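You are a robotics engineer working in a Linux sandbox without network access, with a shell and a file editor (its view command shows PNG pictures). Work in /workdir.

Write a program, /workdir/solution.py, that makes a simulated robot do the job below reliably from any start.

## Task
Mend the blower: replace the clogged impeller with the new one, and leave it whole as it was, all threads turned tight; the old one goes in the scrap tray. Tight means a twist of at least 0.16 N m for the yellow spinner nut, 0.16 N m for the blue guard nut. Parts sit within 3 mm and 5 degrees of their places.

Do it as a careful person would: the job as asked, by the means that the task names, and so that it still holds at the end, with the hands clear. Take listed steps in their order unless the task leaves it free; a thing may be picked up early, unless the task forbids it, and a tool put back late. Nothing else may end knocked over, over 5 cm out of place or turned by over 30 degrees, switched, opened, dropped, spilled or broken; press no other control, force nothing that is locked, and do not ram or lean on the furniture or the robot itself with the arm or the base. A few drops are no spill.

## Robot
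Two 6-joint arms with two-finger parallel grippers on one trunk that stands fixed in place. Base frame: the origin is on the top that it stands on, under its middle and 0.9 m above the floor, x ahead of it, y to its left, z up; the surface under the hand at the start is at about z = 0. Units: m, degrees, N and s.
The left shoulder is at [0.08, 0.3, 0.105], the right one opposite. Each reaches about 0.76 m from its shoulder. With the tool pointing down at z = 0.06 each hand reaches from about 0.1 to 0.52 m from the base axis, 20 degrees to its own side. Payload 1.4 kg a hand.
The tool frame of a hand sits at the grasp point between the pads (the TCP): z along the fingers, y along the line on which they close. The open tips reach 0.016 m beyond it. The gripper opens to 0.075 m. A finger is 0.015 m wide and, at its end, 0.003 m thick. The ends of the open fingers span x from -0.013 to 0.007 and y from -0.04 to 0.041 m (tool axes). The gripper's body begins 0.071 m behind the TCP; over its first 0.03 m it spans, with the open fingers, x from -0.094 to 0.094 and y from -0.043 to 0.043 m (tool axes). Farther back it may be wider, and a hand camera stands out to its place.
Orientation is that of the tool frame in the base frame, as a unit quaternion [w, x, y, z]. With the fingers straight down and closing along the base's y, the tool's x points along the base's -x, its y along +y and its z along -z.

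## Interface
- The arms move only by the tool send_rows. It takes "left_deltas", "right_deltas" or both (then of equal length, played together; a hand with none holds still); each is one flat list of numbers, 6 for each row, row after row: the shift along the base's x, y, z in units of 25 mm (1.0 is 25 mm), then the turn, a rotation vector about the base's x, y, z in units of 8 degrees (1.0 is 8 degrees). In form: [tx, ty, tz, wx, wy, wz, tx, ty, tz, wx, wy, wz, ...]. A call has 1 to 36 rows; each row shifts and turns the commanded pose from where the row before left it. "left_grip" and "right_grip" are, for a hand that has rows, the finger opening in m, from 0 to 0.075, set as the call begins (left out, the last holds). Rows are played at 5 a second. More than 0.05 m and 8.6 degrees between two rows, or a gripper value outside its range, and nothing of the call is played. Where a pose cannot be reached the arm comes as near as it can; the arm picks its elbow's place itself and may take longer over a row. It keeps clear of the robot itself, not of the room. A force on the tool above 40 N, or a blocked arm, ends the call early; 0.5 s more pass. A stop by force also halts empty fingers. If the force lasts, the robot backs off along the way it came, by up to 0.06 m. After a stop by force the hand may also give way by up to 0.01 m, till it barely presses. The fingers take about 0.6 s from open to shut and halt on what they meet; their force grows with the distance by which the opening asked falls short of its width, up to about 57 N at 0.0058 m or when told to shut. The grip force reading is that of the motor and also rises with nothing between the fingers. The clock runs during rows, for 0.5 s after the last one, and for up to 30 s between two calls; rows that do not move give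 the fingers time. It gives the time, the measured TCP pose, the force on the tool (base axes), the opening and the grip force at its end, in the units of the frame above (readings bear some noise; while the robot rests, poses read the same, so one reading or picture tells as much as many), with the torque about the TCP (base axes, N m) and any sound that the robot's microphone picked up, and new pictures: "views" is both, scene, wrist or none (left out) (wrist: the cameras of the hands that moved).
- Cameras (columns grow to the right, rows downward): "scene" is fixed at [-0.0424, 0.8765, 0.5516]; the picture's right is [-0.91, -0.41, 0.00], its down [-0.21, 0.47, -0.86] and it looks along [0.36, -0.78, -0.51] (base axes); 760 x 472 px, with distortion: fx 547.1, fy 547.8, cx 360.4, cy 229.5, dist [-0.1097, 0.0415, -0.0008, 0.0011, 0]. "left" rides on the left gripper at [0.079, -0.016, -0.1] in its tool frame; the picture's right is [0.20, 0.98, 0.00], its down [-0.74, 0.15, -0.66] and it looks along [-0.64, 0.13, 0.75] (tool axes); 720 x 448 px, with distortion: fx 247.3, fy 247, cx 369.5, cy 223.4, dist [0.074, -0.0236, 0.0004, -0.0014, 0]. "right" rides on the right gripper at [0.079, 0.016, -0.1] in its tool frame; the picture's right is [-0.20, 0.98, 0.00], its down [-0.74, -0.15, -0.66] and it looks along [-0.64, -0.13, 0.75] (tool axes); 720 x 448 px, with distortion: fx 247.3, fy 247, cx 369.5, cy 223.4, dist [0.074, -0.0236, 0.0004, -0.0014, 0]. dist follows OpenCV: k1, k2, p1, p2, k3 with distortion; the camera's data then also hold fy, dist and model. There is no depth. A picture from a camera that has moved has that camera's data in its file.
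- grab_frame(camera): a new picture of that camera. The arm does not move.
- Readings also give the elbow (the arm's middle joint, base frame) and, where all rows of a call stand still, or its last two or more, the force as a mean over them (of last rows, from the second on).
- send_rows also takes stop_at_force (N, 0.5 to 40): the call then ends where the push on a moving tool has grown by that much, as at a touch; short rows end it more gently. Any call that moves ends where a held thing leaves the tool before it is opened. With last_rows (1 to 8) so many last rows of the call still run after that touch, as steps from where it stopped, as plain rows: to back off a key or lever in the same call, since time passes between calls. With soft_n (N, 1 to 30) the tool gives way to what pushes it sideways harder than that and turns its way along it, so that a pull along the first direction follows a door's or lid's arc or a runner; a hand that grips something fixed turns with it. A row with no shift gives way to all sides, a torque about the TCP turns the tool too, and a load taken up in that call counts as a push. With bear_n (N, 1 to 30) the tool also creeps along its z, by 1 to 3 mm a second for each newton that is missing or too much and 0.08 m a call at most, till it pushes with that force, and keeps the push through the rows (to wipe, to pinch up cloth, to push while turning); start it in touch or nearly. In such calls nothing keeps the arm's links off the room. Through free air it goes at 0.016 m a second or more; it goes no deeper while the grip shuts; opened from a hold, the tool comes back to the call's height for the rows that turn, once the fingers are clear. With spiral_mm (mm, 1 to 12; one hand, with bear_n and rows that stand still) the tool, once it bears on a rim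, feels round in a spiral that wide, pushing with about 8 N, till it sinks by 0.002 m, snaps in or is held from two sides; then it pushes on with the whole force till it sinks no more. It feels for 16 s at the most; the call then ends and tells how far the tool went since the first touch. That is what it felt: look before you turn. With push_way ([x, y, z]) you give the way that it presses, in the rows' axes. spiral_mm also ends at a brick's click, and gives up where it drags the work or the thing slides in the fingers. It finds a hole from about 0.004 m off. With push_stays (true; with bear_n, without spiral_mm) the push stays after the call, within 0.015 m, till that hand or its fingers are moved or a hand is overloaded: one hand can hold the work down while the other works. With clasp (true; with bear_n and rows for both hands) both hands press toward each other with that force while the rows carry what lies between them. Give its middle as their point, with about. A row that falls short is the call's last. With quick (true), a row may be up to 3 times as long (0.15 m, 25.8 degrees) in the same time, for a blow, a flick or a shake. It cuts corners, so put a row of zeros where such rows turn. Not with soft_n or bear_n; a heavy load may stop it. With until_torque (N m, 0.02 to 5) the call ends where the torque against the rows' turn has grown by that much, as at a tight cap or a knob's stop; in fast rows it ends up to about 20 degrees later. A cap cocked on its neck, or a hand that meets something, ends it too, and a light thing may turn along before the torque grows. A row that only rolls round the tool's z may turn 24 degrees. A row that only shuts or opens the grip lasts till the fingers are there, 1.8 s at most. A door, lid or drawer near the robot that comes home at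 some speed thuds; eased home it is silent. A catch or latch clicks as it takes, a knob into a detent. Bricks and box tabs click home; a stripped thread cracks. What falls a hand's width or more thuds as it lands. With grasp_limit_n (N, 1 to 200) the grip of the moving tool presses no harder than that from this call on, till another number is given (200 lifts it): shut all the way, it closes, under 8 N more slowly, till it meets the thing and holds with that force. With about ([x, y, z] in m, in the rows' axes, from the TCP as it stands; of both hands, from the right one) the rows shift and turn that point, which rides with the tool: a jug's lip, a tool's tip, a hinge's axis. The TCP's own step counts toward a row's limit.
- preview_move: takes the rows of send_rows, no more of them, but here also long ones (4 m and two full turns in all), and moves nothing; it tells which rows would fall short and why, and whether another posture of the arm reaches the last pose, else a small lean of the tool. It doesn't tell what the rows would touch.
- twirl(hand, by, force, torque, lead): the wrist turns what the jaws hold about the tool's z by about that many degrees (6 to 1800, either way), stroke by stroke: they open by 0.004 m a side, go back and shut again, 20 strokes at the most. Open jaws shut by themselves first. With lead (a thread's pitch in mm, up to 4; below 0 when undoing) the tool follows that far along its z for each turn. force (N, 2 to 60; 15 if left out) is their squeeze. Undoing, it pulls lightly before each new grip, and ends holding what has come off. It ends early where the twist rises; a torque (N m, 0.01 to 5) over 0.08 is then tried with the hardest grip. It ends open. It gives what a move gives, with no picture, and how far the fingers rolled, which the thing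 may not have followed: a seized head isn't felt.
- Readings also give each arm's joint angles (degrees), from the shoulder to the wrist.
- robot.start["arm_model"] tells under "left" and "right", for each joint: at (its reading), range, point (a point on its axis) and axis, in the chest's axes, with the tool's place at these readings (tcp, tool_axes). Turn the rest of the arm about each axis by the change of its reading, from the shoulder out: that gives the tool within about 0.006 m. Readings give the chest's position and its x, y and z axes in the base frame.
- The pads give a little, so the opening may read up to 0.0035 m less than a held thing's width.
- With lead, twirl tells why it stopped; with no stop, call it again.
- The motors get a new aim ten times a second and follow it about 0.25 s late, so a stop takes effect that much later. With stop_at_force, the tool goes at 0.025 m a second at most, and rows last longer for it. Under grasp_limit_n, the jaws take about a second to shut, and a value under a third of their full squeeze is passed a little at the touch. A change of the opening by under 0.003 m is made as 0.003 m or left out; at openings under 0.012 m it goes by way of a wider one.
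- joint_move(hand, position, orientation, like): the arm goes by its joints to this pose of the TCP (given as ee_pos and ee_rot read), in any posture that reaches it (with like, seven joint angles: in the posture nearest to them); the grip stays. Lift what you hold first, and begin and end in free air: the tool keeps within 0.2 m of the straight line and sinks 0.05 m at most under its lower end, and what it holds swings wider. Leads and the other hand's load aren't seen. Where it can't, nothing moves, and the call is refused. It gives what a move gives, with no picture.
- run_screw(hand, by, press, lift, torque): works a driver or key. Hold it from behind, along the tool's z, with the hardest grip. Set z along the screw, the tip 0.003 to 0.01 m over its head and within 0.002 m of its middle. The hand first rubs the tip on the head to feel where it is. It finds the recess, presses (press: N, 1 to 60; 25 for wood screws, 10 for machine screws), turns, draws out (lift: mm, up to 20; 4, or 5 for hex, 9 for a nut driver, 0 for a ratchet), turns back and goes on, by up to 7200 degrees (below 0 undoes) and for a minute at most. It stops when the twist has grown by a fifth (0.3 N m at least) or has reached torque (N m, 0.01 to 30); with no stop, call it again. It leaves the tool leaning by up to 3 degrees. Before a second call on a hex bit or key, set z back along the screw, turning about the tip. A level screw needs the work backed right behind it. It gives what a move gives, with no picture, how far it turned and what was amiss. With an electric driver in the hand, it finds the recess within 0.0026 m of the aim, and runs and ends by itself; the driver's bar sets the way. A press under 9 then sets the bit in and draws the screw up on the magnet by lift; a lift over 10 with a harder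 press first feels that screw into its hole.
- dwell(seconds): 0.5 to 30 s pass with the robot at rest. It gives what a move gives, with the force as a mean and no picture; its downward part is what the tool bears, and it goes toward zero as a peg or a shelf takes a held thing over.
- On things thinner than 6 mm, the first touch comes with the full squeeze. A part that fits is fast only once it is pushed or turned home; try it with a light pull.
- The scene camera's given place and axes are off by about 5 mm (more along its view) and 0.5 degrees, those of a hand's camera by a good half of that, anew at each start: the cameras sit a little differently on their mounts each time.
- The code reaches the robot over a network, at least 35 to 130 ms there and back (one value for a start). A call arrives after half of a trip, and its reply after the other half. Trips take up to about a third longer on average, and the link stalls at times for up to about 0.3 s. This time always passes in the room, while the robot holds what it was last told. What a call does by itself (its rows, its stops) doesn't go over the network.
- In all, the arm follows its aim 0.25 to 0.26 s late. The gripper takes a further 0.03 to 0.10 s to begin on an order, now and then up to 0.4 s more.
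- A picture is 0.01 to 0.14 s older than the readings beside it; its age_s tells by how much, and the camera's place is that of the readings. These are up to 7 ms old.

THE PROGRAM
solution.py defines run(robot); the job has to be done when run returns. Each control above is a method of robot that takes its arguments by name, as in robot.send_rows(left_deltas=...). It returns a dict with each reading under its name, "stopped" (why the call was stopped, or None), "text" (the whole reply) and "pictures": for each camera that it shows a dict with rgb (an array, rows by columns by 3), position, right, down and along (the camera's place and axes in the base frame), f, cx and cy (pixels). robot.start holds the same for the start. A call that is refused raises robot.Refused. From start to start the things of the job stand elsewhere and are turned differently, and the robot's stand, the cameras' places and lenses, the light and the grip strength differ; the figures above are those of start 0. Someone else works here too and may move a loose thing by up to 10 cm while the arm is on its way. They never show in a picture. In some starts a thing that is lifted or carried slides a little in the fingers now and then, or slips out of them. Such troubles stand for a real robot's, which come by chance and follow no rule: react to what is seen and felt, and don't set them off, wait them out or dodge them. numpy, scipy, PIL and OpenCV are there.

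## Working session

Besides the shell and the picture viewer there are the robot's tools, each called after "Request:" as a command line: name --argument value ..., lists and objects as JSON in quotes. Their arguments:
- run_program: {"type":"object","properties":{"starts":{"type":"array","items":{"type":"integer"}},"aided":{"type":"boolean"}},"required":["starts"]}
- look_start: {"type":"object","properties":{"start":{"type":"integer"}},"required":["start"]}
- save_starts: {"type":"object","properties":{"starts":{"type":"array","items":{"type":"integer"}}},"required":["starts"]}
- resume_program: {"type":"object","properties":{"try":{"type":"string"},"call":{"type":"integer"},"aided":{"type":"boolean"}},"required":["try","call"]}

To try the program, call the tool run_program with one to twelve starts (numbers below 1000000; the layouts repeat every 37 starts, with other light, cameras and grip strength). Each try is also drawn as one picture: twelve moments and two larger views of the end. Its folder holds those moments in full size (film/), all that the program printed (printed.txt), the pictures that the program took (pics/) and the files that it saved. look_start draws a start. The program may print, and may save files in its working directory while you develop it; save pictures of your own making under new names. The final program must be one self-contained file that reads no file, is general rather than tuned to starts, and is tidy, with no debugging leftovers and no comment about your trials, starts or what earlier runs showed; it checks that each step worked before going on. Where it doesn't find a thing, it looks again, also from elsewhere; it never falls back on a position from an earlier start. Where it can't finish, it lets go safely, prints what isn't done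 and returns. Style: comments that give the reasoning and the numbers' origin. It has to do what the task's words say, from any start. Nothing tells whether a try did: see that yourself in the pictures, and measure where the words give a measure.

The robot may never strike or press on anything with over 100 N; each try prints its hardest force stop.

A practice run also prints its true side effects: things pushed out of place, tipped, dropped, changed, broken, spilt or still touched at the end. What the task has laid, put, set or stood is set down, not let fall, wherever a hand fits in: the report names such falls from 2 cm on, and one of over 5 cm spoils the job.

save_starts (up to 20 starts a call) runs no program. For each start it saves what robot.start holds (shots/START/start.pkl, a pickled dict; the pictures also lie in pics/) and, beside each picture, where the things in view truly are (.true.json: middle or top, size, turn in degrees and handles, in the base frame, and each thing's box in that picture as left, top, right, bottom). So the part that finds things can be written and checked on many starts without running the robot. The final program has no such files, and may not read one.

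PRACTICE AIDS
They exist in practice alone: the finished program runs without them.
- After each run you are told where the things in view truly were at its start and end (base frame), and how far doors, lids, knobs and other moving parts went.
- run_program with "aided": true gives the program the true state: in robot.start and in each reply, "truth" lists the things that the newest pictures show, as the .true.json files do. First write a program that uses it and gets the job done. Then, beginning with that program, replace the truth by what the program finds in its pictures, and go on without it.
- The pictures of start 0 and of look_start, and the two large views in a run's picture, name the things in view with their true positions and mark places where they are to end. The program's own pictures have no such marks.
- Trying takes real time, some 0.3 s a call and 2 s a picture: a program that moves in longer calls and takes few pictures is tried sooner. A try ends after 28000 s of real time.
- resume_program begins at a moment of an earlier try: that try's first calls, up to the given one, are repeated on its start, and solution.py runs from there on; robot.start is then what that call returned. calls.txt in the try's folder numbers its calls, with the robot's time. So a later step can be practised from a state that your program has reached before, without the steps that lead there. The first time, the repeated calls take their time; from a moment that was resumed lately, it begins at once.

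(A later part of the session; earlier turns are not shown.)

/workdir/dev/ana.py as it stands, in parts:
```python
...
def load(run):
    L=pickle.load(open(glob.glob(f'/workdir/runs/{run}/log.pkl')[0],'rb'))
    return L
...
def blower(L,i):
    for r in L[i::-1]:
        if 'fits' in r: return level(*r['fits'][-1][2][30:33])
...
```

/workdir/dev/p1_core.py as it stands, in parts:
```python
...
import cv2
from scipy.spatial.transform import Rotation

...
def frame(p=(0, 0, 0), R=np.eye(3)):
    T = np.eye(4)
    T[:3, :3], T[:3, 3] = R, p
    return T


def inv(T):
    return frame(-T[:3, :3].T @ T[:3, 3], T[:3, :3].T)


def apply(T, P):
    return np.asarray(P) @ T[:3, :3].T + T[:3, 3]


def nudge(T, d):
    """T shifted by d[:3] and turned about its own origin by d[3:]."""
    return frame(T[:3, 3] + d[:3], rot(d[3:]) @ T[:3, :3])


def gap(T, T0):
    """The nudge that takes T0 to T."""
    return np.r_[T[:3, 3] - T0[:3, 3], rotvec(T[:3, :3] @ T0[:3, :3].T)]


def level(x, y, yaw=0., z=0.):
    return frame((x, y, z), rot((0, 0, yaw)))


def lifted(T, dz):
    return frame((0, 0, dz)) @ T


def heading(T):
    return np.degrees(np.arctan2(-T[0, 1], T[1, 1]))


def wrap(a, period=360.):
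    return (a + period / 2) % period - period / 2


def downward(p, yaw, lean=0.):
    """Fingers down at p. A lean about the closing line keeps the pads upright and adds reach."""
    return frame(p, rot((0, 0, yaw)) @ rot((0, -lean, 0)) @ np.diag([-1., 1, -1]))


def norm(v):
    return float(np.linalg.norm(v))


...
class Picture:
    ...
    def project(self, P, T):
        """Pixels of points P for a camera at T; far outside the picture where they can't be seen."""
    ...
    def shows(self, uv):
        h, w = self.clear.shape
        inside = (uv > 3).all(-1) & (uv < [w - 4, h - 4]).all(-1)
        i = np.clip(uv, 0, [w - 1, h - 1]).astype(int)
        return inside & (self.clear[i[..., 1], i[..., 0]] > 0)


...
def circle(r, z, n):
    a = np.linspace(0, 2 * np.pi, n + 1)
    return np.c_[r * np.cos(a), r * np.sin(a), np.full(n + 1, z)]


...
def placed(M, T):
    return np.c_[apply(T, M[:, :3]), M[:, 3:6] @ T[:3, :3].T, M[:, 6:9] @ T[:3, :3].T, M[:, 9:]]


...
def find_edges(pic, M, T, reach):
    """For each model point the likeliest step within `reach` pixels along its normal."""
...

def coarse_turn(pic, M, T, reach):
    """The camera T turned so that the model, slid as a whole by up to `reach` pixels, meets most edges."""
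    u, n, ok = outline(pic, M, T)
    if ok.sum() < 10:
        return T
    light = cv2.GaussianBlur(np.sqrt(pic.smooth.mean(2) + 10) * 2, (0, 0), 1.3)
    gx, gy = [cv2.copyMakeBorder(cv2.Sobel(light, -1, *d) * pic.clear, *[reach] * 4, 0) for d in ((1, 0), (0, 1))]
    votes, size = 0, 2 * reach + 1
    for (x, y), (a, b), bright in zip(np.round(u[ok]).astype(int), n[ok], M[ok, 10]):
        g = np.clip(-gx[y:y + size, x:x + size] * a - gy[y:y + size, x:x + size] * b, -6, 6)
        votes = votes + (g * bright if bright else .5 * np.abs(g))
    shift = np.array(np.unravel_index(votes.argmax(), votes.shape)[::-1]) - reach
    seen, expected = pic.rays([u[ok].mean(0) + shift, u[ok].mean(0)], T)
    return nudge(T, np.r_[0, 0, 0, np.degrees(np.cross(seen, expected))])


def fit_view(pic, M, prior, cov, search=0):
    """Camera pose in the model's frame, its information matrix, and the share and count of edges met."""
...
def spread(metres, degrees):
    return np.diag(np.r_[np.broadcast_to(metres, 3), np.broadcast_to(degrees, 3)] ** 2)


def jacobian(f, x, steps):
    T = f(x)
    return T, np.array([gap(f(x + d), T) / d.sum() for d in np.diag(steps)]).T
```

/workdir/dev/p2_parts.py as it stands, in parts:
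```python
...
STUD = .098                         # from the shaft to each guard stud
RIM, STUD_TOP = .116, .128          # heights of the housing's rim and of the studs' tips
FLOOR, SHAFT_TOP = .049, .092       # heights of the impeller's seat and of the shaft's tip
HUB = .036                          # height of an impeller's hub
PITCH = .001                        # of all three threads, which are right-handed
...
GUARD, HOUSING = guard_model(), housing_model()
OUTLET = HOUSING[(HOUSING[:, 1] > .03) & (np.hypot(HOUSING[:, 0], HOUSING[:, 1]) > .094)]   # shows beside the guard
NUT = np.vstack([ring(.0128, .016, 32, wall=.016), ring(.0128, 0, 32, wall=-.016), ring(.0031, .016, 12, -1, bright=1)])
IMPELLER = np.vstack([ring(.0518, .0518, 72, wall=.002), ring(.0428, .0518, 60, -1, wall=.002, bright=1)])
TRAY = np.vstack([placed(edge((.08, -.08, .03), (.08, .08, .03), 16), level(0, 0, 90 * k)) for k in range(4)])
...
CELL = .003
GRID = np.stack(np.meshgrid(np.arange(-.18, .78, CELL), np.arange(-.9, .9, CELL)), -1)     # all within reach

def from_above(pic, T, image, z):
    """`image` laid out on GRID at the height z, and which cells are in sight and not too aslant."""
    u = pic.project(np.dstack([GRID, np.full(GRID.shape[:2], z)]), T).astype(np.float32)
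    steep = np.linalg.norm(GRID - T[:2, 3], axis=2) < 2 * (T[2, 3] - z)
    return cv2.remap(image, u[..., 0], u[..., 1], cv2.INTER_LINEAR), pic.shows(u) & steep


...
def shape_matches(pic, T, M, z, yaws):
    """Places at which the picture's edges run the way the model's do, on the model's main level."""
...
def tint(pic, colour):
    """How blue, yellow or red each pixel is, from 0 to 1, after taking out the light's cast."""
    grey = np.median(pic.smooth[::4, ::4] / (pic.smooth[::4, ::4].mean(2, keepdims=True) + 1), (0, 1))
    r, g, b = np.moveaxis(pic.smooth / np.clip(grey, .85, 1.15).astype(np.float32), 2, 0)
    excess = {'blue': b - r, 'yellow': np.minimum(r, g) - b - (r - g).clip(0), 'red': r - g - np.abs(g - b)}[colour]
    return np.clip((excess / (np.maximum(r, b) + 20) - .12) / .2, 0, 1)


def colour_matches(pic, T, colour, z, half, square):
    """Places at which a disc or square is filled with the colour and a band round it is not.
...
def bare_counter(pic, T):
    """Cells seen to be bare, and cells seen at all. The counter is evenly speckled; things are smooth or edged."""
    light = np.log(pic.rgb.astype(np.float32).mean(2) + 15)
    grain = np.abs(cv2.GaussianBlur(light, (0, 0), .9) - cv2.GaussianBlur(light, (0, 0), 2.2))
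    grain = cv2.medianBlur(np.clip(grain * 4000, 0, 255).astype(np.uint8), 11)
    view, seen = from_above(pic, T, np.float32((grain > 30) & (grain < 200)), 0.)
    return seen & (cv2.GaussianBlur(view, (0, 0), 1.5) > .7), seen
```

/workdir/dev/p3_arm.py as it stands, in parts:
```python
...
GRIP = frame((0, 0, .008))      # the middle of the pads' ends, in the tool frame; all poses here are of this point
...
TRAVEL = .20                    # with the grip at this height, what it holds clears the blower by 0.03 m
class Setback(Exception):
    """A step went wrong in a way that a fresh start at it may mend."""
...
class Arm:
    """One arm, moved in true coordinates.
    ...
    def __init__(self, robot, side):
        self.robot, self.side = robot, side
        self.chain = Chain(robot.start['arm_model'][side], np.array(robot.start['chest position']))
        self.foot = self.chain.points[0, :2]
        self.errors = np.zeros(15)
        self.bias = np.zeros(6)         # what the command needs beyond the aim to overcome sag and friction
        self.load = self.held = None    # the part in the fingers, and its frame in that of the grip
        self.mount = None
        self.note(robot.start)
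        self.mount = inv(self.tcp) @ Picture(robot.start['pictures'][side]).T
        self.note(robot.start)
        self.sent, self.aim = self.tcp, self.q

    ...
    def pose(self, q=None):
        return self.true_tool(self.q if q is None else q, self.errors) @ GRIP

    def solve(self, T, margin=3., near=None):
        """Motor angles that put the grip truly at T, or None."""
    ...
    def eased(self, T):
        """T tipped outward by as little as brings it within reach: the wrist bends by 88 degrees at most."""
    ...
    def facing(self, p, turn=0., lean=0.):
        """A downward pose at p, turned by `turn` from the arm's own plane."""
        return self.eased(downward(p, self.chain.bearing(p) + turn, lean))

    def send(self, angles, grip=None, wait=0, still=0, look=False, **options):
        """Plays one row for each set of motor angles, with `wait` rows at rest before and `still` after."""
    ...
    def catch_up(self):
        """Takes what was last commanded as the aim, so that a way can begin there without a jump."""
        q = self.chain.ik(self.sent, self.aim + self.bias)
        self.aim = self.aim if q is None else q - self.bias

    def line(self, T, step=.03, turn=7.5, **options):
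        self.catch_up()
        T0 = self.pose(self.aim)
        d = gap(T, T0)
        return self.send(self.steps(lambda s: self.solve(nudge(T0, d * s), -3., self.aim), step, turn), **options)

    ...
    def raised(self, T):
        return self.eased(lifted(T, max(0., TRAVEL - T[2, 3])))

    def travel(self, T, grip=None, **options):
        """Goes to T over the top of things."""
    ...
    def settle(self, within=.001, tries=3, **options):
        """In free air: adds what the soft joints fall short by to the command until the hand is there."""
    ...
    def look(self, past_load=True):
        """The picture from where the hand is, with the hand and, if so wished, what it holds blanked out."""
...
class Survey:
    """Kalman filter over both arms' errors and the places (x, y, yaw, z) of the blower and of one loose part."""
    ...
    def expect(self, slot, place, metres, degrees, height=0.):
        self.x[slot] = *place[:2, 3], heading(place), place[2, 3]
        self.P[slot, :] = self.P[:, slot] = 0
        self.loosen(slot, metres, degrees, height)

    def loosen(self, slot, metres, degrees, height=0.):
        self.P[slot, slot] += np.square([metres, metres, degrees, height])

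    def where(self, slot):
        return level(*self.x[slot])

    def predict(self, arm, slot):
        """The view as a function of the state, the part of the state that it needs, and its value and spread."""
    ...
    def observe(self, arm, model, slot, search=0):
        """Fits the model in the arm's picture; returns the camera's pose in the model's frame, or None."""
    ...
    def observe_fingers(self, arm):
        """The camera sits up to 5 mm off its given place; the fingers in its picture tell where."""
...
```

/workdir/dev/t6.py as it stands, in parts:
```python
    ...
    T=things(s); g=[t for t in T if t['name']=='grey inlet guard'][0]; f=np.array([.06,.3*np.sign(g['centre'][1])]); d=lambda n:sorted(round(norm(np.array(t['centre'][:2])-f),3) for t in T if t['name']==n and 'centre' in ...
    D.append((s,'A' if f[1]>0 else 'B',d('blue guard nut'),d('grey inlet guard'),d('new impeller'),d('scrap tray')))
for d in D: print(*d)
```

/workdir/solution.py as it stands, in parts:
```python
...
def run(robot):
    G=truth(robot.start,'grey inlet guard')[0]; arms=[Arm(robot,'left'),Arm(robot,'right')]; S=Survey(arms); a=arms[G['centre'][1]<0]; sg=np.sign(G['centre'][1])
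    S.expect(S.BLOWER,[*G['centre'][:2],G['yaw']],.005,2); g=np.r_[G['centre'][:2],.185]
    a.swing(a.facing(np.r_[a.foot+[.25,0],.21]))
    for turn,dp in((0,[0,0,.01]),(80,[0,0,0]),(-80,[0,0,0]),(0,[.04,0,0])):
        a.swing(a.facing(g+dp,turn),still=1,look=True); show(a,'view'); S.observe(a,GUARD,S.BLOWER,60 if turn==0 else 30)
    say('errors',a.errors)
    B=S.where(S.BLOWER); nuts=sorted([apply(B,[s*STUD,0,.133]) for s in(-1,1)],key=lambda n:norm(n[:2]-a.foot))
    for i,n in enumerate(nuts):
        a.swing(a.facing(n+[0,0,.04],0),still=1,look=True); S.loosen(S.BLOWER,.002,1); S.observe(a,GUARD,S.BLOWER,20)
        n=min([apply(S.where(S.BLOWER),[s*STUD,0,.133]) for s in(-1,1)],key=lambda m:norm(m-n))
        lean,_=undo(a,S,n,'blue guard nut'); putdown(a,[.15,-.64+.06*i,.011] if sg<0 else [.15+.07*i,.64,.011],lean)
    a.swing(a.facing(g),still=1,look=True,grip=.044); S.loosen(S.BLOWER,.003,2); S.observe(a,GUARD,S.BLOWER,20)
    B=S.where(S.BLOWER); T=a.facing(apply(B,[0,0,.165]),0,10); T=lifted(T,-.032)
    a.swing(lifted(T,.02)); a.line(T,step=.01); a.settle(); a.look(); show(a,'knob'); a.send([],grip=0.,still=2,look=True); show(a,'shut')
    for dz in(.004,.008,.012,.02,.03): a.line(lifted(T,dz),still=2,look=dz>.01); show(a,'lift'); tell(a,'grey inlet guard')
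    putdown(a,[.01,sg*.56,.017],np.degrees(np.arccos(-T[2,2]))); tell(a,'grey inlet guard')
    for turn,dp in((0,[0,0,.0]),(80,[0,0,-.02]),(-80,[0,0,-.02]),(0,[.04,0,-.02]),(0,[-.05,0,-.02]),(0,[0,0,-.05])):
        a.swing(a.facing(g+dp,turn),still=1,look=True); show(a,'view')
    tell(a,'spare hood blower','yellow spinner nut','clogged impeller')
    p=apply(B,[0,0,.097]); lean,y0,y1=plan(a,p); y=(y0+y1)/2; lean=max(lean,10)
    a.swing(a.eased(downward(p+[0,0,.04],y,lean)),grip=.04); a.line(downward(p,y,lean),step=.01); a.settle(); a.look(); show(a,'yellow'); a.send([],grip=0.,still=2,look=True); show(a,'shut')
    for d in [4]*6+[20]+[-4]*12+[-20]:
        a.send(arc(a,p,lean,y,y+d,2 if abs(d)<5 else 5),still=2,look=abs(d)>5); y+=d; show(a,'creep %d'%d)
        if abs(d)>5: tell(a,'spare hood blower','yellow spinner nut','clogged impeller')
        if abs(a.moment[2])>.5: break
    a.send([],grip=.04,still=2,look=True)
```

```bash
cd /workdir/dev; python3 - <<'E'
s=open('p2_parts.py').read()
s=s.replace('''    excess = {'blue': b - r, 'yellow': np.minimum(r, g) - b - (r - g).clip(0), 'red': r - g - np.abs(g - b)}[colour]
''','''    excess = {'blue': b - r, 'brown': r - b, 'yellow': g - b - np.abs(r - g), 'red': r - g - np.abs(g - b)}[colour]
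''').replace("How blue, yellow or red each pixel is,","How much of the colour each pixel has,")
open('p2_parts.py','w').write(s)
E
cat > p4_job.py <<'E'


# ---------------------------------------------------------------- the job

class Thing:
    def __init__(self, name, model, footprint, colour=None, symmetry=0):
        self.name, self.model, self.colour = name, model, colour
        self.footprint = np.array(footprint)    # discs (x, y, radius) that it covers
        self.symmetry = symmetry                # the least turn that leaves it looking the same; 0 if round
        self.place = None
        self.fitted = False


class Part(Thing):
    """A thing with a seat on the blower. It is gripped on its axis, `height` above its underside."""

    def __init__(self, seat, entry, height, width, *thing, **looks):
        super().__init__(*thing, **looks)
        self.seat, self.height, self.width = seat, height, width
        self.entry = entry          # height of its underside where it meets the stud or shaft
        self.rise = 0.              # how far a nut stands above its seat


def hand_points():
    """The hand's underside in the grip's frame: body with camera, wrist, and the fingers' slanted backs."""
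    x, y = np.meshgrid(np.linspace(-.094, .1, 20), np.linspace(-.045, .045, 10))
    wrist = [circle(.045, z, 20) for z in np.arange(-.1, -.24, -.02)]
    backs = [np.linspace((-.03, side, -.02), (-.06, side, -.052), 5) for side in (-.024, .024)]
    return np.vstack([np.c_[x.ravel(), y.ravel(), np.full(x.size, -.079)], *wrist, *backs])


HAND = hand_points()
OPEN = .042         # leaves 8 mm beside a nut, knob or hub, and still fits into the impeller
TRAY_FLOOR = .004


def grasp(part, lean):
    """The grip in the part's frame."""
    return downward((0, 0, part.height), 0, lean)


def turned(place, yaw):
    return level(*place[:2, 3], yaw, place[2, 3])


class Job:
    def __init__(self, robot):
        self.arms = [Arm(robot, 'left'), Arm(robot, 'right')]
        self.arm = self.arms[0]
        self.survey = Survey(self.arms)
        self.bare = np.zeros(GRID.shape[:2], bool)
        self.blower = Thing('blower', None, [(0, 0, .115), (.05, .06, .06)], symmetry=360)
        self.tray = Thing('scrap tray', TRAY, [(0, 0, .1)], 'red', 90)
        nut, wheel = (.0125, .024), (.030, .024)
        self.blue = [Part(level(x, 0, 0, .1205), STUD_TOP, *nut, 'blue nut', NUT, [(0, 0, .013)], 'blue') for x in (-STUD, STUD)]
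        self.yellow = Part(level(0, 0, 0, FLOOR + HUB), SHAFT_TOP, *nut, 'yellow nut', NUT, [(0, 0, .013)], 'yellow')
        self.guard = Part(level(0, 0, 0, RIM), STUD_TOP, .017, .026, 'guard', GUARD,
                          [(0, 0, .087), (-STUD, 0, .014), (STUD, 0, .014)], symmetry=180)
        self.old = Part(level(0, 0, 0, FLOOR), SHAFT_TOP, *wheel, 'clogged impeller', IMPELLER, [(0, 0, .052)], 'brown')
        self.new = Part(level(0, 0, 0, FLOOR), SHAFT_TOP, *wheel, 'new impeller', IMPELLER, [(0, 0, .052)])
        self.parts = [*self.blue, self.guard, self.yellow, self.old, self.new]
        for part in self.parts:
            part.fitted = part is not self.new
        self.guard_spot = None

    # ------------------------------------------------------------ seeing

    def seat(self, part):
        return self.survey.where(Survey.BLOWER) @ lifted(part.seat, part.rise)

    def place(self, thing):
        return self.seat(thing) if thing.fitted else thing.place

    def model(self, thing):
        if thing is not self.blower:
            return thing.model
        closed = self.guard.fitted
        shown = [p for p in self.parts if p.fitted and (p.seat[2, 3] >= RIM) == closed]
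        return np.vstack([OUTLET if closed else HOUSING] + [placed(p.model, lifted(p.seat, p.rise)) for p in shown])

    def spot(self, thing, z=0.):
        """Where in the present picture the thing stands, if it is there at all, and how well it shows."""
        arm, survey, model = self.arm, self.survey, self.model(thing)
        pic, camera = arm.look(), arm.camera()
        if thing is self.tray:
            found = colour_matches(pic, camera, 'red', .025, .08, True)
            return (level(*found[0][:3]), found[0][3]) if found and found[0][3] > .2 else (None, 0)
        if model is NUT:
            guesses = colour_matches(pic, camera, thing.colour, z + .008, .014, False)
        else:
            guesses = shape_matches(pic, camera, model, z, np.arange(0, thing.symmetry + 1, 30))
        best = None, 0
        for x, y, yaw, _ in guesses:
            survey.expect(Survey.LOOSE, level(x, y, yaw, z), .006, 8 * bool(thing.symmetry), .002)
            *_, T, S = survey.predict(arm, Survey.LOOSE)
            T, _, share, met = fit_view(pic, model, T, S)
            if thing.symmetry and share > .3:       # the rings have given its middle; now try every turn
                turns = np.arange(0, thing.symmetry, 3)
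                turn = level(0, 0, max(turns, key=lambda a: support(pic, model, level(0, 0, -a) @ T)))
                T, _, share, met = fit_view(pic, model, inv(turn) @ T, spread(.003, 1.5))
            place = camera @ inv(T)
            place = level(*place[:2, 3], heading(place), z)
            if share > .6 and met > max(best[1], len(model) / 5) and self.is_it(thing, place, pic, T):
                best = place, met
        return best

    def is_it(self, thing, place, pic, T):
        """Tells a part from its twin: impellers by their colour, blue nuts by where the other one is."""
        if thing.model is IMPELLER:
            u = pic.project(circle(.047, .052, 40), T)
            u = u[pic.shows(u)].astype(int)
            return (np.median(tint(pic, 'brown')[u[:, 1], u[:, 0]]) > .5) == (thing.colour == 'brown')
        twins = [self.place(p) for p in self.blue if p is not thing and thing in self.blue]
        return all(twin is None or norm(gap(twin, place)[:2]) > .02 for twin in twins)

    def watch(self, thing, afresh=False):
        """Updates a thing's place from the present picture; False if it isn't in it."""
        survey, thing = self.survey, self.blower if thing.fitted else thing
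        slot = Survey.BLOWER if thing is self.blower else Survey.LOOSE
        if thing is not self.tray and thing.place is not None and not afresh:
            if thing is self.blower:
                survey.loosen(slot, .001, .4)       # it stands loose and shifts under the work
            else:
                survey.expect(slot, thing.place, .005, 3, .0005)
            if survey.observe(self.arm, self.model(thing), slot, 20) is not None:
                thing.place = survey.where(slot)
                return True
        place, _ = self.spot(thing)
        if place is None:
            return False
        if thing is not self.tray:
            survey.expect(slot, place, .03, 4)
            if survey.observe(self.arm, self.model(thing), slot) is None:
                return False
            place = survey.where(slot)
        thing.place = place
        return True

    def lookouts(self, arm):
        """Poses that between them show all that the arm can reach: bearing and turn, both counted outward."""
        out = np.sign(arm.foot[1])
        for bearing, turn in (-20, -70), (10, 80), (65, 80), (70, -80), (-55, -35), (-20, 70), (-55, -90), (115, -80):
            p = apply(level(*arm.foot, out * bearing), (.28, 0, TRAVEL))
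            yield arm.facing(p, out * turn)

    def rest(self, arm):
        arm.travel(arm.facing(apply(level(*arm.foot, 75 * np.sign(arm.foot[1])), (.26, 0, TRAVEL))))

    def use(self, arm):
        if arm is not self.arm:
            self.rest(self.arm)
            self.arm = arm

    def search(self, thing):
        """Looks for a thing from all round, with the other arm as well."""
        first = self.arm
        for arm in sorted(self.arms, key=lambda a: a is not first):
            self.use(arm)
            for T in self.lookouts(arm):
                arm.travel(T, look=True)
                if self.watch(thing):
                    return self.use(first)
        self.use(first)
        raise Setback(f'the {thing.name} is nowhere to be seen')

    def see_held(self):
        """Measures how the part lies in the fingers; it may have slid since the last look."""
        arm = self.arm
        pic, lens = arm.look(past_load=False), inv(GRIP) @ arm.lens()
        # The pads fix it across their faces; along them it is known only as well as the aim was.
        for slack, search in (1, 0), (4, 30):
            T0, J = jacobian(lambda x: inv(nudge(arm.gripped, x)) @ lens, np.zeros(6), [1e-5] * 3 + [.01] * 3)
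            S = J @ spread([.0012 * slack, .0006, .0012 * slack], [.8, 1.5 * slack, 1]) @ J.T + spread(.0001, .03)
            T, _, share, met = fit_view(pic, arm.load.model, T0, S, search)
            self.survey.last = share, met, gap(T, T0) @ np.linalg.solve(S, gap(T, T0)), gap(lens @ inv(T), arm.gripped)
            if share > .6 and gap(T, T0) @ np.linalg.solve(S, gap(T, T0)) < 25:
                arm.held = lens @ inv(T)
                arm.gripped = arm.held if search else arm.gripped
                return

    # ------------------------------------------------------------ planning

    def things(self, but=None):
        return [t for t in [self.blower, self.tray, *self.parts] if t is not but and self.place(t) is not None]

    def is_clear(self, T):
        """Whether the hand can be at T, and above it, without touching anything known."""
        tops = [apply(self.place(t), (HOUSING if t is self.blower else t.model)[:, :3]) for t in self.things(self.arm.load)]
        tops += [circle(.055, .2, 30) + [*foot, 0] for foot in (*[a.foot for a in self.arms], (0, 0))]      # the robot
        tops, P = np.vstack(tops), apply(T, HAND)
        room = np.hypot(cdist(P[:, :2], tops[:, :2]), (P[:, 2:] - tops[:, 2]).clip(0))
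        return min(room.min(), P[:, 2].min()) > .012

    def can(self, T, headroom=.02):
        return self.arm.solve(T, 4.) is not None and self.arm.solve(lifted(T, headroom)) is not None and self.is_clear(T)

    def yaws(self, place, hold, headroom=.02):
        """The yaws, handiest first, at which the hand can hold a part at `place`; `hold` is the grip in its frame."""
        ahead = self.arm.chain.bearing(place[:3, 3]) - heading(hold)
        for turn in 0, 20, -20, 40, -40, 60, -60, 80, -80, 100, -100:
            if self.can(turned(place, ahead + turn) @ hold, headroom):
                yield ahead + turn

    def sweep(self, place, hold):
        """The yaws between which the hand can swing round a nut."""
        ahead, ends = self.arm.chain.bearing(place[:3, 3]) - heading(hold), []
        for way in -6, 6:
            yaw, q = ahead, self.arm.solve(turned(place, ahead) @ hold, 4.)
            while q is not None and abs(yaw - ahead) < 130:
                q = self.arm.solve(turned(place, yaw + way) @ hold, 4., q)
                yaw += way * (q is not None)
            ends.append(yaw)
        return ends

    def nut_lean(self, nut):
        """The least lean that gives long strokes; far from the shoulder an upright hand has none."""
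        place = self.survey.where(Survey.BLOWER) @ lifted(nut.seat, .008)
        return max(range(0, 26, 5), key=lambda lean: min(np.ptp(self.sweep(place, grasp(nut, lean))), 190) - .5 * lean)

    def free_spots(self, part, hold):
        """Places on the bare counter for a part, the handiest first."""
        free = self.bare.astype(np.uint8)
        taken = [(t.footprint, self.place(t)) for t in self.things(part)]
        if self.guard_spot is not None and part is not self.guard:
            taken.append((self.guard.footprint, self.guard_spot))
        for discs, place in taken:
            for x, y, r in discs:
                cv2.circle(free, cell(apply(place, (x, y, 0))), int(r / CELL) + 2, 0, -1)
        room = cv2.distanceTransform(free, cv2.DIST_L2, 5) * CELL
        spare = room - part.footprint[0, 2] - (.025 if part.model is NUT else 0)        # room for the fingers
        reach = np.linalg.norm(GRID - self.arm.foot, axis=2)
        cost = np.linalg.norm(GRID - self.blower.place[:2, 3], axis=2) + 2 * np.abs(reach - .3) - 20 * spare.clip(None, .015)
        cost = np.where((spare > -.004) & (reach > .2) & (reach < .45), cost, np.inf)[::3, ::3]
        for i in np.argsort(cost, axis=None)[:min(300, np.isfinite(cost).sum())]:
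            place = level(*GRID[::3, ::3].reshape(-1, 2)[i])
            for yaw in self.yaws(place, hold):
                if all(room[cell(apply(turned(place, yaw), (x, y, 0)))[::-1]] > r - .004 for x, y, r in part.footprint[1:]):
                    yield turned(place, yaw)
                    break

    # ------------------------------------------------------------ handling

    def approach(self, part, choose):
        """Brings the open fingers round a part, by sight. choose(place) gives the pose to grip it in."""
        arm = self.arm
        for _ in range(5):
            if self.place(part) is None:
                self.search(part)
            before = self.place(part)
            for height in .06, .022:        # the last look is late, as the part may be moved meanwhile
                T = choose(self.place(part))
                arm.travel(arm.eased(lifted(T, height)), grip=OPEN, still=1, look=True)
                if not self.watch(part):
                    self.search(self.blower if part.fitted else part)
                    break
                if norm(gap(self.place(part), before)[:2]) > .012:
                    break
                before = self.place(part)
            else:
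                T = choose(before)
                if not arm.line(T, step=.012):
                    raise Setback(f'the fingers met something on the way to the {part.name}')
                arm.settle()
                return
        raise Setback(f'the {part.name} could not be approached')

    def holding(self, part):
        """Notes that the shut fingers have the part."""
        arm = self.arm
        if abs(arm.width - part.width) > .005:
            arm.send([], grip=OPEN, still=1)
            raise Setback(f'the fingers missed the {part.name}')
        place = self.place(part)
        arm.held = inv(arm.pose()) @ (place if part.symmetry else turned(place, heading(arm.pose())))
        arm.held[1, 3] -= apply(arm.held, (0, 0, part.height))[1]       # the fingers centre it
        arm.load, arm.gripped = part, arm.held

    def pick(self, part, lean, suits=lambda T: True):
        """Grips a part at the given lean."""
        def choose(place):
            hold = grasp(part, lean)
            for yaw in self.yaws(place, hold):
                if suits(turned(place, yaw) @ hold):
                    return turned(place, yaw) @ hold
            raise Setback(f'there is no way to grip the {part.name}')

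        self.approach(part, choose)
        self.arm.send([], grip=0., still=1)
        self.holding(part)

    def lift(self, part):
        """Draws the gripped part straight up until it is clear of the stud, shaft and housing."""
        arm = self.arm
        T, was_fitted = arm.pose(arm.aim), part.fitted
        part.fitted, part.rise = False, 0.
        if was_fitted:
            part.place = None
            for z in np.arange(.01, part.entry - part.seat[2, 3] + .01, .01):
                arm.line(lifted(T, z), step=.006, still=1)
                if arm.force[2] < -10:      # the blower weighs about 13 N and would come along
                    part.fitted = True
                    arm.line(T)
                    self.let_go()
                    raise Setback(f'the {part.name} does not come off')
        up = STUD_TOP + .008 - part.seat[2, 3] if was_fitted else 0.
        arm.line(arm.eased(lifted(T, max(up, .025))), step=.015, still=1, look=True)
        self.see_held()

    def lower(self, bottom, step=.0015):
        """Lowers the held part, plumb, until it meets something or its underside is at `bottom`; True if it met."""
        arm = self.arm
        T, drift = arm.pose(arm.aim), np.zeros(6)
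        while (arm.pose() @ arm.held)[2, 3] > bottom:
            T, before = lifted(T, -step), arm.pose()[2, 3]
            if not arm.line(nudge(T, drift), still=1):
                return True
            # Joint friction alone reads as up to some 5 N, but then the hand still follows.
            if arm.force[2] > 6.5 and before - arm.pose()[2, 3] < .6 * step or arm.pose()[2, 3] - T[2, 3] > .008:
                return True
            drift = np.clip(drift + .5 * gap(T, arm.pose()) * [1, 1, 0, 1, 1, 1], *np.outer([-1, 1], [.002] * 3 + [1.] * 3))
        return False

    def let_go(self):
        """Takes the pressure off, opens and rises out of the way."""
        arm = self.arm
        arm.catch_up()
        T = arm.pose(arm.aim)
        T[2, 3] = arm.pose()[2, 3]
        arm.line(T)
        arm.load = None
        arm.send([], grip=OPEN, still=1)
        arm.line(lifted(T, .02), step=.015)
        arm.line(arm.eased(lifted(T, .06)), still=1, look=True)

    def put_down(self, part, place):
        arm = self.arm
        arm.line(arm.eased(lifted(place, .007) @ inv(arm.held)), step=.015)
        if not self.lower(place[2, 3] - .015, .002):
            raise Setback(f'there is nothing under the {part.name}')
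        part.place = level(*(arm.pose() @ arm.held)[:2, 3], heading(arm.pose() @ arm.held), place[2, 3])
        self.let_go()

    def park(self, part):
        arm = self.arm
        place = next(self.free_spots(part, inv(arm.held)), None)
        if place is None:
            raise Setback(f'there is no room on the counter for the {part.name}')
        arm.travel(arm.eased(lifted(place, .04) @ inv(arm.held)), still=1, look=True)
        self.see_held()
        self.put_down(part, place)
        self.watch(part)

    def line_up(self, part, yaw, offset=(0, 0)):
        """Brings the held part to just above its stud or shaft, by sight."""
        arm = self.arm

        def goal(height):
            seat = self.survey.where(Survey.BLOWER) @ part.seat
            return level(*seat[:2, 3] + offset, yaw(seat), part.entry + height)

        for height in .025, .004, .003, .003, .003:
            T = goal(height) @ inv(arm.held)
            arm.travel(arm.eased(T) if height > .01 else T)
            arm.settle(.0015 if height > .01 else .0005)
            seen = self.watch(self.blower)
            self.see_held()
            miss = gap(arm.pose() @ arm.held, goal(height))
            if not seen or norm(miss[:2]) > .012:
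                raise Setback('the blower is not where it was')
            if height < .01 and norm(miss[:2]) + np.radians(abs(miss[5])) * STUD * bool(part.symmetry) < .0007:
                break
        arm.line(goal(.002) @ inv(arm.held))

    # ------------------------------------------------------------ nuts

    def stroke(self, nut, hold, start, end, climb=0., rate=22., **options):
        """Swings the hand round the nut's axis. `climb` is 1 where the nut turns with it and follows its thread."""
        arm, place, angles = self.arm, self.seat(nut), [self.arm.aim]
        for yaw in np.linspace(start, end, int(np.ceil(abs(end - start) / rate)) + 1)[1:]:
            angles.append(arm.solve(lifted(turned(place, yaw), climb * PITCH * (yaw - start) / 360) @ hold, -5., angles[-1]))
        arm.bias = np.zeros(6)      # the friction that it made up for now pulls the other way
        done = arm.send(angles[1:], quick=bool(rate > 8), **options)
        nut.rise += climb * PITCH * (start + wrap(heading(arm.pose() @ inv(hold)) - (start + end) / 2) + (end - start) / 2 - start) / 360
        return done

    def regrip(self, nut, hold, start, end):
        """Opens, swings back and centres on the nut again."""
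        arm = self.arm
        arm.load = None
        self.stroke(nut, hold, start, end, grip=OPEN, wait=2, look=True)
        self.watch(self.blower)
        T = turned(self.seat(nut), end) @ hold
        if norm(gap(T, arm.pose())[:3]) > .0012:
            arm.aim = arm.solve(T, -5., arm.aim)
            arm.settle(.0012, 2)

    def is_free(self, nut):
        """Tries a light pull. A nut that is still on its thread takes the blower along, which shows in the pictures."""
        arm, model = self.arm, self.model(self.blower)
        model = model[np.hypot(*(model[:, :2] - nut.seat[:2, 3]).T) > .0135]
        eye = inv(GRIP) @ arm.lens()

        def height(grip):
            T0, J = jacobian(lambda x: nudge(grip, x) @ eye, np.zeros(6), [1e-5] * 3 + [.01] * 3)
            return fit_view(arm.look(), model, T0, J @ spread([.001, .001, .003], [1., 1., .5]) @ J.T + spread(.0001, .03))[0] @ inv(eye)

        arm.look()
        T, low = arm.pose(arm.aim), height(inv(self.survey.where(Survey.BLOWER)) @ arm.pose())
        T[2, 3] = arm.pose()[2, 3]
        for pull in .004, .007:
            arm.line(lifted(T, pull), still=1, look=True)
            risen = height(lifted(low, pull / 3))[2, 3] - low[2, 3]
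            self.pull = risen, arm.pose()[2, 3] - T[2, 3]
            if risen > .0025:
                return True
            if risen < .001 and arm.force[2] < -5:
                break
        arm.line(T)
        return False

    def unscrew(self, nut):
        arm = self.arm
        hold = grasp(nut, self.nut_lean(nut))
        first, last = self.sweep(lifted(self.seat(nut), .008), hold)
        self.approach(nut, lambda place: turned(place, first) @ hold)
        while nut.rise < .012:
            self.stroke(nut, hold, first, last, 1, grip=0., wait=2, look=bool(nut.rise > self.TEST - .001))
            self.holding(nut)
            if nut.rise > self.TEST and self.is_free(nut):
                self.turns = nut.rise
                return
            self.regrip(nut, hold, last, first)
        raise Setback(f'the {nut.name} does not come off')

    TEST = .004

    def start_thread(self, nut):
        arm = self.arm
        for offset in [(0, 0), (0, 0)] + [circle(.0012, 0, 6)[k, :2] for k in (0, 2, 4, 1, 3, 5)]:
            first, last = self.sweep(lifted(self.survey.where(Survey.BLOWER) @ nut.seat, .012), inv(arm.held))
            self.line_up(nut, lambda seat: last, offset)
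            if not self.lower(nut.entry - .008):
                raise Setback(f'the {nut.name} missed its thread')
            arm.look()
            self.watch(self.blower)
            self.see_held()
            nut.rise = (arm.pose(arm.aim) @ arm.held)[2, 3] - nut.seat[2, 3] + .001
            hold = inv(arm.held)
            self.stroke(nut, hold, last, last - 48, 1, 8.)
            self.stroke(nut, hold, last - 48, first, 1, 16., look=True)
            nut.rise = nut.entry - .001 - nut.seat[2, 3] - PITCH * (last - first) / 360
            if not self.is_free(nut):
                nut.fitted = True
                return first
            nut.rise = 0.
        raise Setback(f'the {nut.name} does not take its thread')

    def screw_on(self, nut):
        arm, lean = self.arm, self.nut_lean(nut)
        if not nut.fitted:
            if arm.load is not nut:
                self.pick(nut, lean)
                self.lift(nut)
            self.start_thread(nut)
        hold = grasp(nut, lean)
        first, last = self.sweep(lifted(self.seat(nut), .003), hold)
        yaw = first + wrap(heading(arm.pose()) - first)
        for _ in range(40):
            self.regrip(nut, hold, yaw, last)
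            near = nut.rise < .002
            done = self.stroke(nut, hold, last, first, 1, 8. if near else 22., grip=0., wait=2, until_torque=.1)
            yaw = (first + last) / 2 + wrap(heading(arm.pose()) - (first + last) / 2)
            if not done:
                yaw, tight = self.tighten(nut, hold, yaw, first)
                if tight:
                    nut.rise = 0.
                    return self.let_go()
        raise Setback(f'the {nut.name} does not come tight')

    TWIST = .3

    def tighten(self, nut, hold, yaw, first):
        arm = self.arm
        while yaw > first:
            arm.catch_up()
            self.stroke(nut, hold, yaw, yaw - 2, 1, still=2)
            yaw -= 2
            if arm.moment[2] > self.TWIST:
                return yaw, True
        return yaw, False

    # ------------------------------------------------------------ the steps

    def get_bearings(self):
        """Finds the blower, learns the nearer arm's errors on it and looks round."""
        survey = self.survey
        for arm in self.arms:       # straight up first: the hands start as low as the blower's top
            arm.line(arm.raised(arm.pose()), still=1, look=True)
            survey.observe_fingers(arm)
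        for arm in self.arms:
            self.use(arm)
            arm.travel(next(self.lookouts(arm)), still=1, look=True)
            survey.observe_fingers(arm)
            if self.watch(self.blower):
                break
        else:
            self.search(self.blower)
        arm = min(self.arms, key=lambda a: norm(a.foot - self.blower.place[:2, 3]))
        self.use(arm)
        self.rest(self.arms[arm is self.arms[0]])
        # Seen from all round, the guard shows up each joint's offset.
        out, views = np.sign(arm.foot[1]), []
        for turn, shift in (-80, 0), (0, .04), (0, -.02), (80, 0):
            p = apply(turned(self.blower.place, arm.chain.bearing(self.blower.place[:3, 3])), (shift, 0, .185))
            arm.travel(arm.facing(p, turn * out), still=1, look=True)
            survey.observe_fingers(arm)
            if survey.observe(arm, self.model(self.blower), Survey.BLOWER, 30) is None and not self.watch(self.blower):
                self.search(self.blower)
            self.blower.place = survey.where(Survey.BLOWER)
        self.watch(self.blower, afresh=False)

    def look_round(self):
        arm, shown = self.arm, {self.new: 0, self.tray: 0}
        lookouts = list(self.lookouts(arm))
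        for n, T in enumerate(lookouts[1:]):
            arm.travel(T, still=1, look=True)
            self.bare |= bare_counter(arm.look(), arm.camera())[0]
            for thing in shown:
                place, score = self.spot(thing)
                if score > shown[thing]:
                    thing.place, shown[thing] = place, score
            if n >= 2:
                self.guard_spot = next(self.free_spots(self.guard, grasp(self.guard, 10)), None)
                if self.guard_spot is not None and shown[self.new] and shown[self.tray] > .4:
                    break

    def take_nut(self, nut):
        if nut.fitted:
            self.unscrew(nut)
            self.lift(nut)
        self.park(nut)

    def lean_for(self, part, *places):
        for lean in range(5, 41, 5):
            if all(next(self.yaws(place, grasp(part, lean), headroom), None) is not None for place, headroom in places):
                return lean
        raise Setback(f'the {part.name} is out of reach')

    def take_guard(self):
        guard = self.guard
        self.guard_yaw = heading(self.seat(guard))
        self.pick(guard, self.lean_for(guard, (self.seat(guard), .025)))
        self.lift(guard)
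        self.park(guard)
        self.arm.travel(self.arm.facing(np.r_[self.blower.place[:2, 3], .17]), still=1, look=True)
        if not self.watch(self.blower, afresh=True):
            self.search(self.blower)

    def scrap_old(self):
        arm, old = self.arm, self.old
        if self.tray.place is None:
            self.search(self.tray)
        leans = [lean for lean in range(5, 41, 5) if next(self.yaws(self.seat(old), grasp(old, lean), .05), None) is not None]
        level_there = [lean for lean in leans if lean >= 15 and next(self.yaws(self.tray.place, grasp(old, lean), 0), None) is not None]
        self.pick(old, level_there[0] if level_there else leans[-1])
        self.lift(old)
        for _ in range(4):
            before = self.tray.place
            yaw = next(self.yaws(before, inv(arm.held), 0), arm.chain.bearing(before[:3, 3]))
            arm.travel(arm.eased(lifted(turned(before, yaw), .06) @ inv(arm.held)), still=1, look=True)
            self.see_held()
            if not self.watch(self.tray):
                self.search(self.tray)
            elif norm(gap(self.tray.place, before)[:2]) < .012:
                break
        self.put_down(old, lifted(turned(self.tray.place, yaw), TRAY_FLOOR))

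    def slide_on(self, part, yaw):
        """Lowers the held guard or impeller over its studs or shaft."""
        arm = self.arm
        for offset in [(0, 0), (0, 0)] + [circle(.0012, 0, 6)[k, :2] for k in (0, 2, 4, 1, 3, 5)]:
            self.line_up(part, yaw, offset)
            seat = part.seat[2, 3]
            met = self.lower(part.entry - .005) or self.lower(seat + .007, .005) or self.lower(seat - .008)
            arm.look()
            self.see_held()
            if met and (arm.pose() @ arm.held)[2, 3] < seat + .003:
                part.fitted = True
                self.let_go()
                return self.watch(self.blower)
            arm.line(lifted(arm.pose(), part.entry + .004 - (arm.pose() @ arm.held)[2, 3]), step=.006)
        raise Setback(f'the {part.name} does not go on')

    def fit_new(self):
        new = self.new
        if new.place is None:
            self.search(new)
        self.pick(new, self.lean_for(new, (new.place, .02), (self.seat(new), .05)))
        self.lift(new)
        yaw = next(self.yaws(self.seat(new), inv(self.arm.held), .05))
        self.slide_on(new, lambda seat: yaw)

    def fit_guard(self):
        guard = self.guard

        def yaw(seat):      # it goes back the way round that it came off
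            return self.guard_yaw + wrap(heading(seat) - self.guard_yaw, 180)

        seat = turned(self.seat(guard), yaw(self.seat(guard)))
        self.pick(guard, self.lean_for(guard, (seat, .025), (guard.place, .02)), lambda T: self.can(seat @ inv(guard.place) @ T))
        self.lift(guard)
        self.slide_on(guard, yaw)

    def steps(self):
        return [(self.get_bearings,), (self.look_round,), (self.take_nut, self.blue[0]), (self.take_nut, self.blue[1]), (self.take_guard,),
                (self.take_nut, self.yellow), (self.scrap_old,), (self.fit_new,), (self.screw_on, self.yellow), (self.fit_guard,),
                (self.screw_on, self.blue[0]), (self.screw_on, self.blue[1]), (lambda: self.rest(self.arm),)]
E
python3 - <<'E'
s=open('/workdir/dev/p1_core.py').read()
s=s.replace("from scipy.spatial.transform","from scipy.spatial.distance import cdist\nfrom scipy.spatial.transform")
s=s.replace('''def coarse_turn(''','''def support(pic, M, T):
    _, _, _, found, weight = find_edges(pic, M, T, 2)
    return weight[found].sum()


def coarse_turn(''')
open('/workdir/dev/p1_core.py','w').write(s)
s=open('/workdir/dev/p2_parts.py').read()
s=s.replace('''def from_above(''','''def cell(p):
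    return tuple(np.clip(np.round((p[:2] - GRID[0, 0]) / CELL), 0, np.array(GRID.shape[1::-1]) - 1).astype(int).tolist())


def from_above(''')
open('/workdir/dev/p2_parts.py','w').write(s)
s=open('/workdir/dev/p3_arm.py').read()
s=s.replace("        self.load = self.held = None    # the part in the fingers, and its frame in that of the grip\n","        self.load = None                # the part in the fingers\n        self.gripped = self.held = None     # its frame in that of the grip: as it was taken, and as last seen\n")
open('/workdir/dev/p3_arm.py','w').write(s)
E
cat > dbg.py <<'E'


# ======== dev harness
import pickle, traceback, time, zlib, base64
LOG = []
NOTES = open('notes.txt', 'w')
np.set_printoptions(linewidth=250, suppress=True, precision=4)
BASE = [0]
def say(*a):
    print('#%d t=%.0f' % (len(LOG) - 1 + BASE[0], LOG[-1]['clock']), *a, file=NOTES, flush=True)
def pack(r):
    r = dict(r); r['pictures'] = {k: {**v, 'rgb': cv2.imencode('.png', v['rgb'])[1]} for k, v in r.get('pictures', {}).items()}
    return r
class Rec:
    def __init__(s, robot):
        s.robot = robot; s.start = robot.start; s.Refused = robot.Refused; LOG.append(pack(robot.start))
    def __getattr__(s, name):
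        def f(**k):
            r = getattr(s.robot, name)(**k); e = pack(r); e['call'] = (name, k); LOG.append(e); return r
        return f
def extra(r):
    std = ('clock', 'left_', 'right_', 'chest', 'left joints', 'right joints', 'truth', 'stops so far')
    return ' | '.join(l for l in r.get('text', '').split('\n') if l and not l.startswith(std))
MM = [1000, 1000, 1000, 1, 1, 1]
def v1(v): return '[' + ' '.join('%.1f' % x for x in v) + ']'
def truth(r, name): return [t for t in r.get('truth', []) if name in t['name'] and 'centre' in t]
def caller():
    import sys
    f, n = sys._getframe(2), []
    while f and len(n) < 3:
        c = f.f_code.co_name
        if c not in ('send', 'note', 'f', 'w', 'run', 'look', 'line', 'swing', '<lambda>'): n.append(c)
        f = f.f_back
    return '<'.join(n[:2])
_note = Arm.note
def note(s, reply):
    _note(s, reply)
    LOG[-1]['dbg'] = dict(side=s.side, q=s.q, sent=getattr(s, 'sent', None), aim=getattr(s, 'aim', None), bias=s.bias, errors=s.errors, mount=s.mount, pose=s.pose(), tcp=s.tcp, held=s.held if s.load else None, load=s.load and s.load.name)
    if hasattr(s, 'aim'):
        a = s; say(caller(), a.side[0], v1(a.pose()[:3, 3] * 1000), 'y%.0f l%.0f' % (heading(a.pose()), np.degrees(np.arccos(min(1, -a.pose()[2, 2])))), 'miss', v1(gap(a.pose(), a.pose(a.aim)) * MM), 'F', v1(a.force), 'Mz %.2f' % a.moment[2], 'w%.1f' % (a.width * 1000), 'P' if a.picture else '', extra(a.reply))
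Arm.note = note
def wrapm(cls, name, after):
    g = getattr(cls, name)
    def w(s, *a, **k):
        r = g(s, *a, **k); after(s, r, *a, **k); return r
    setattr(cls, name, w)
def last(s): return 'share %.2f n %d chi %.0f ' % s.last[:3] + v1(s.last[3] * MM)
def o1(s, T, arm, model, slot, *a, **k):
    LOG[-1].setdefault('fits', []).append((model, T, s.x.copy(), slot))
    say('     obs', 'ok' if T is not None else 'FAIL', last(s), v1(s.x[slot] * [1000, 1000, 1, 1000]))
wrapm(Survey, 'observe', o1)
wrapm(Survey, 'observe_fingers', lambda s, r, arm: say('     fingers', r, last(s), 'err', v1(arm.errors * ([1] * 6 + [1000] * 6 + [1] * 3))))
def tr(j, thing, P):
    name = {'blower': 'yellow' if j.yellow.fitted else 'spare', 'blue nut': 'blue', 'yellow nut': 'yellow', 'guard': 'inlet'}.get(thing.name, thing.name)
    t = truth(j.arm.reply, name)
    if not t or P is None: return ''
    t = min(t, key=lambda t: norm(np.array(t['centre'][:2]) - P[:2, 3]))
    c = apply(P, (0, 0, t['size'][2] / 2)) if name != 'spare' else apply(P, (0, .0105, .064))
    return 'est-truth ' + v1((c - t['centre']) * 1000) + ' yaw %.0f/%.0f tilt %s' % (heading(P), t['yaw'], t['tilt'])
wrapm(Job, 'spot', lambda j, r, thing, *a: say('     spot', thing.name, None if r[0] is None else v1(np.r_[r[0][:2, 3] * 1000, heading(r[0])]), '%.2f' % r[1], tr(j, thing, r[0])))
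wrapm(Job, 'watch', lambda j, r, thing, **k: say('     watch', thing.name, r, tr(j, j.blower if thing.fitted else thing, (j.blower if thing.fitted else thing).place)))
def o2(j, r):
    a = j.arm; P = a.pose() @ a.held; LOG[-1]['held'] = a.held
    say('     held', last(j.survey), 'to seat', v1(gap(P, j.survey.where(Survey.BLOWER) @ a.load.seat) * MM), 'tilt %.1f' % np.degrees(np.arccos(min(1, P[2, 2]))), tr(j, a.load, P))
wrapm(Job, 'see_held', o2)
wrapm(Job, 'is_free', lambda j, r, nut: say('     is_free', r, 'rise %.2f' % (nut.rise * 1000), v1(np.array(j.pull) * 1000)))
def freeze(job):
    keep = [(a.robot, a.reply, a.picture) for a in job.arms]
    for a in job.arms: a.robot = a.reply = a.picture = None
    class P(pickle.Pickler):
        def persistent_id(s, o):
            if isinstance(o, type) and o.__name__ in globals() and o is globals()[o.__name__] and o.__module__ == Job.__module__: return o.__name__
            if isinstance(o, np.ndarray): return next((n for n in ('NUT', 'GUARD', 'IMPELLER', 'TRAY') if globals()[n] is o), None)
    import io; f = io.BytesIO(); P(f).dump(job)
    for a, k in zip(job.arms, keep): a.robot, a.reply, a.picture = k
    return zlib.compress(f.getvalue())
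def thaw(data, robot):
    class U(pickle.Unpickler):
        def persistent_load(s, n): return globals()[n]
    import io; job = U(io.BytesIO(zlib.decompress(data))).load()
    for a in job.arms: a.robot = robot; a.reply = robot.start
    return job
STATE = None
def mark(job, i):
    open('state_%02d.bin' % i, 'wb').write(pickle.dumps((i, len(LOG) - 1 + BASE[0], freeze(job))))
def hook(job, i): pass
def run(robot):
    try:
        robot = Rec(robot); first = 0
        if STATE:
            first, BASE[0], data = pickle.loads(base64.b64decode(STATE)); job = thaw(data, robot)
        else: job = Job(robot)
        for i, (f, *a) in list(enumerate(job.steps()))[first:]:
            mark(job, i); say('=====', i, getattr(f, '__name__', ''), *[p.name for p in a])
            if hook(job, i): break
            f(*a)
        say('===== end'); print('ran to the end', LOG[-1]['clock'])
    except Exception: say(traceback.format_exc()); print('step', i, traceback.format_exc()[-150:])
    finally: pickle.dump(LOG, open('log.pkl', 'wb'))
E
cat > mk.sh <<'E'
#!/bin/bash
# mk.sh [hookfile] [statefile]
cd /workdir/dev; cat p1_core.py p2_parts.py p3_arm.py p4_job.py dbg.py > ../solution.py
[ -n "$1" ] && [ "$1" != - ] && cat $1 >> ../solution.py
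[ -n "$2" ] && { echo "STATE = '$(base64 -w0 $2)'" >> ../solution.py; python3 -c "import pickle;print('resume call',pickle.load(open('$2','rb'))[:2])"; }
python3 -m py_compile ../solution.py
E
chmod +x mk.sh; ./mk.sh; python3 -m pyflakes ../solution.py 2>&1 | head
```

```text
python3.13: No module named pyflakes
```

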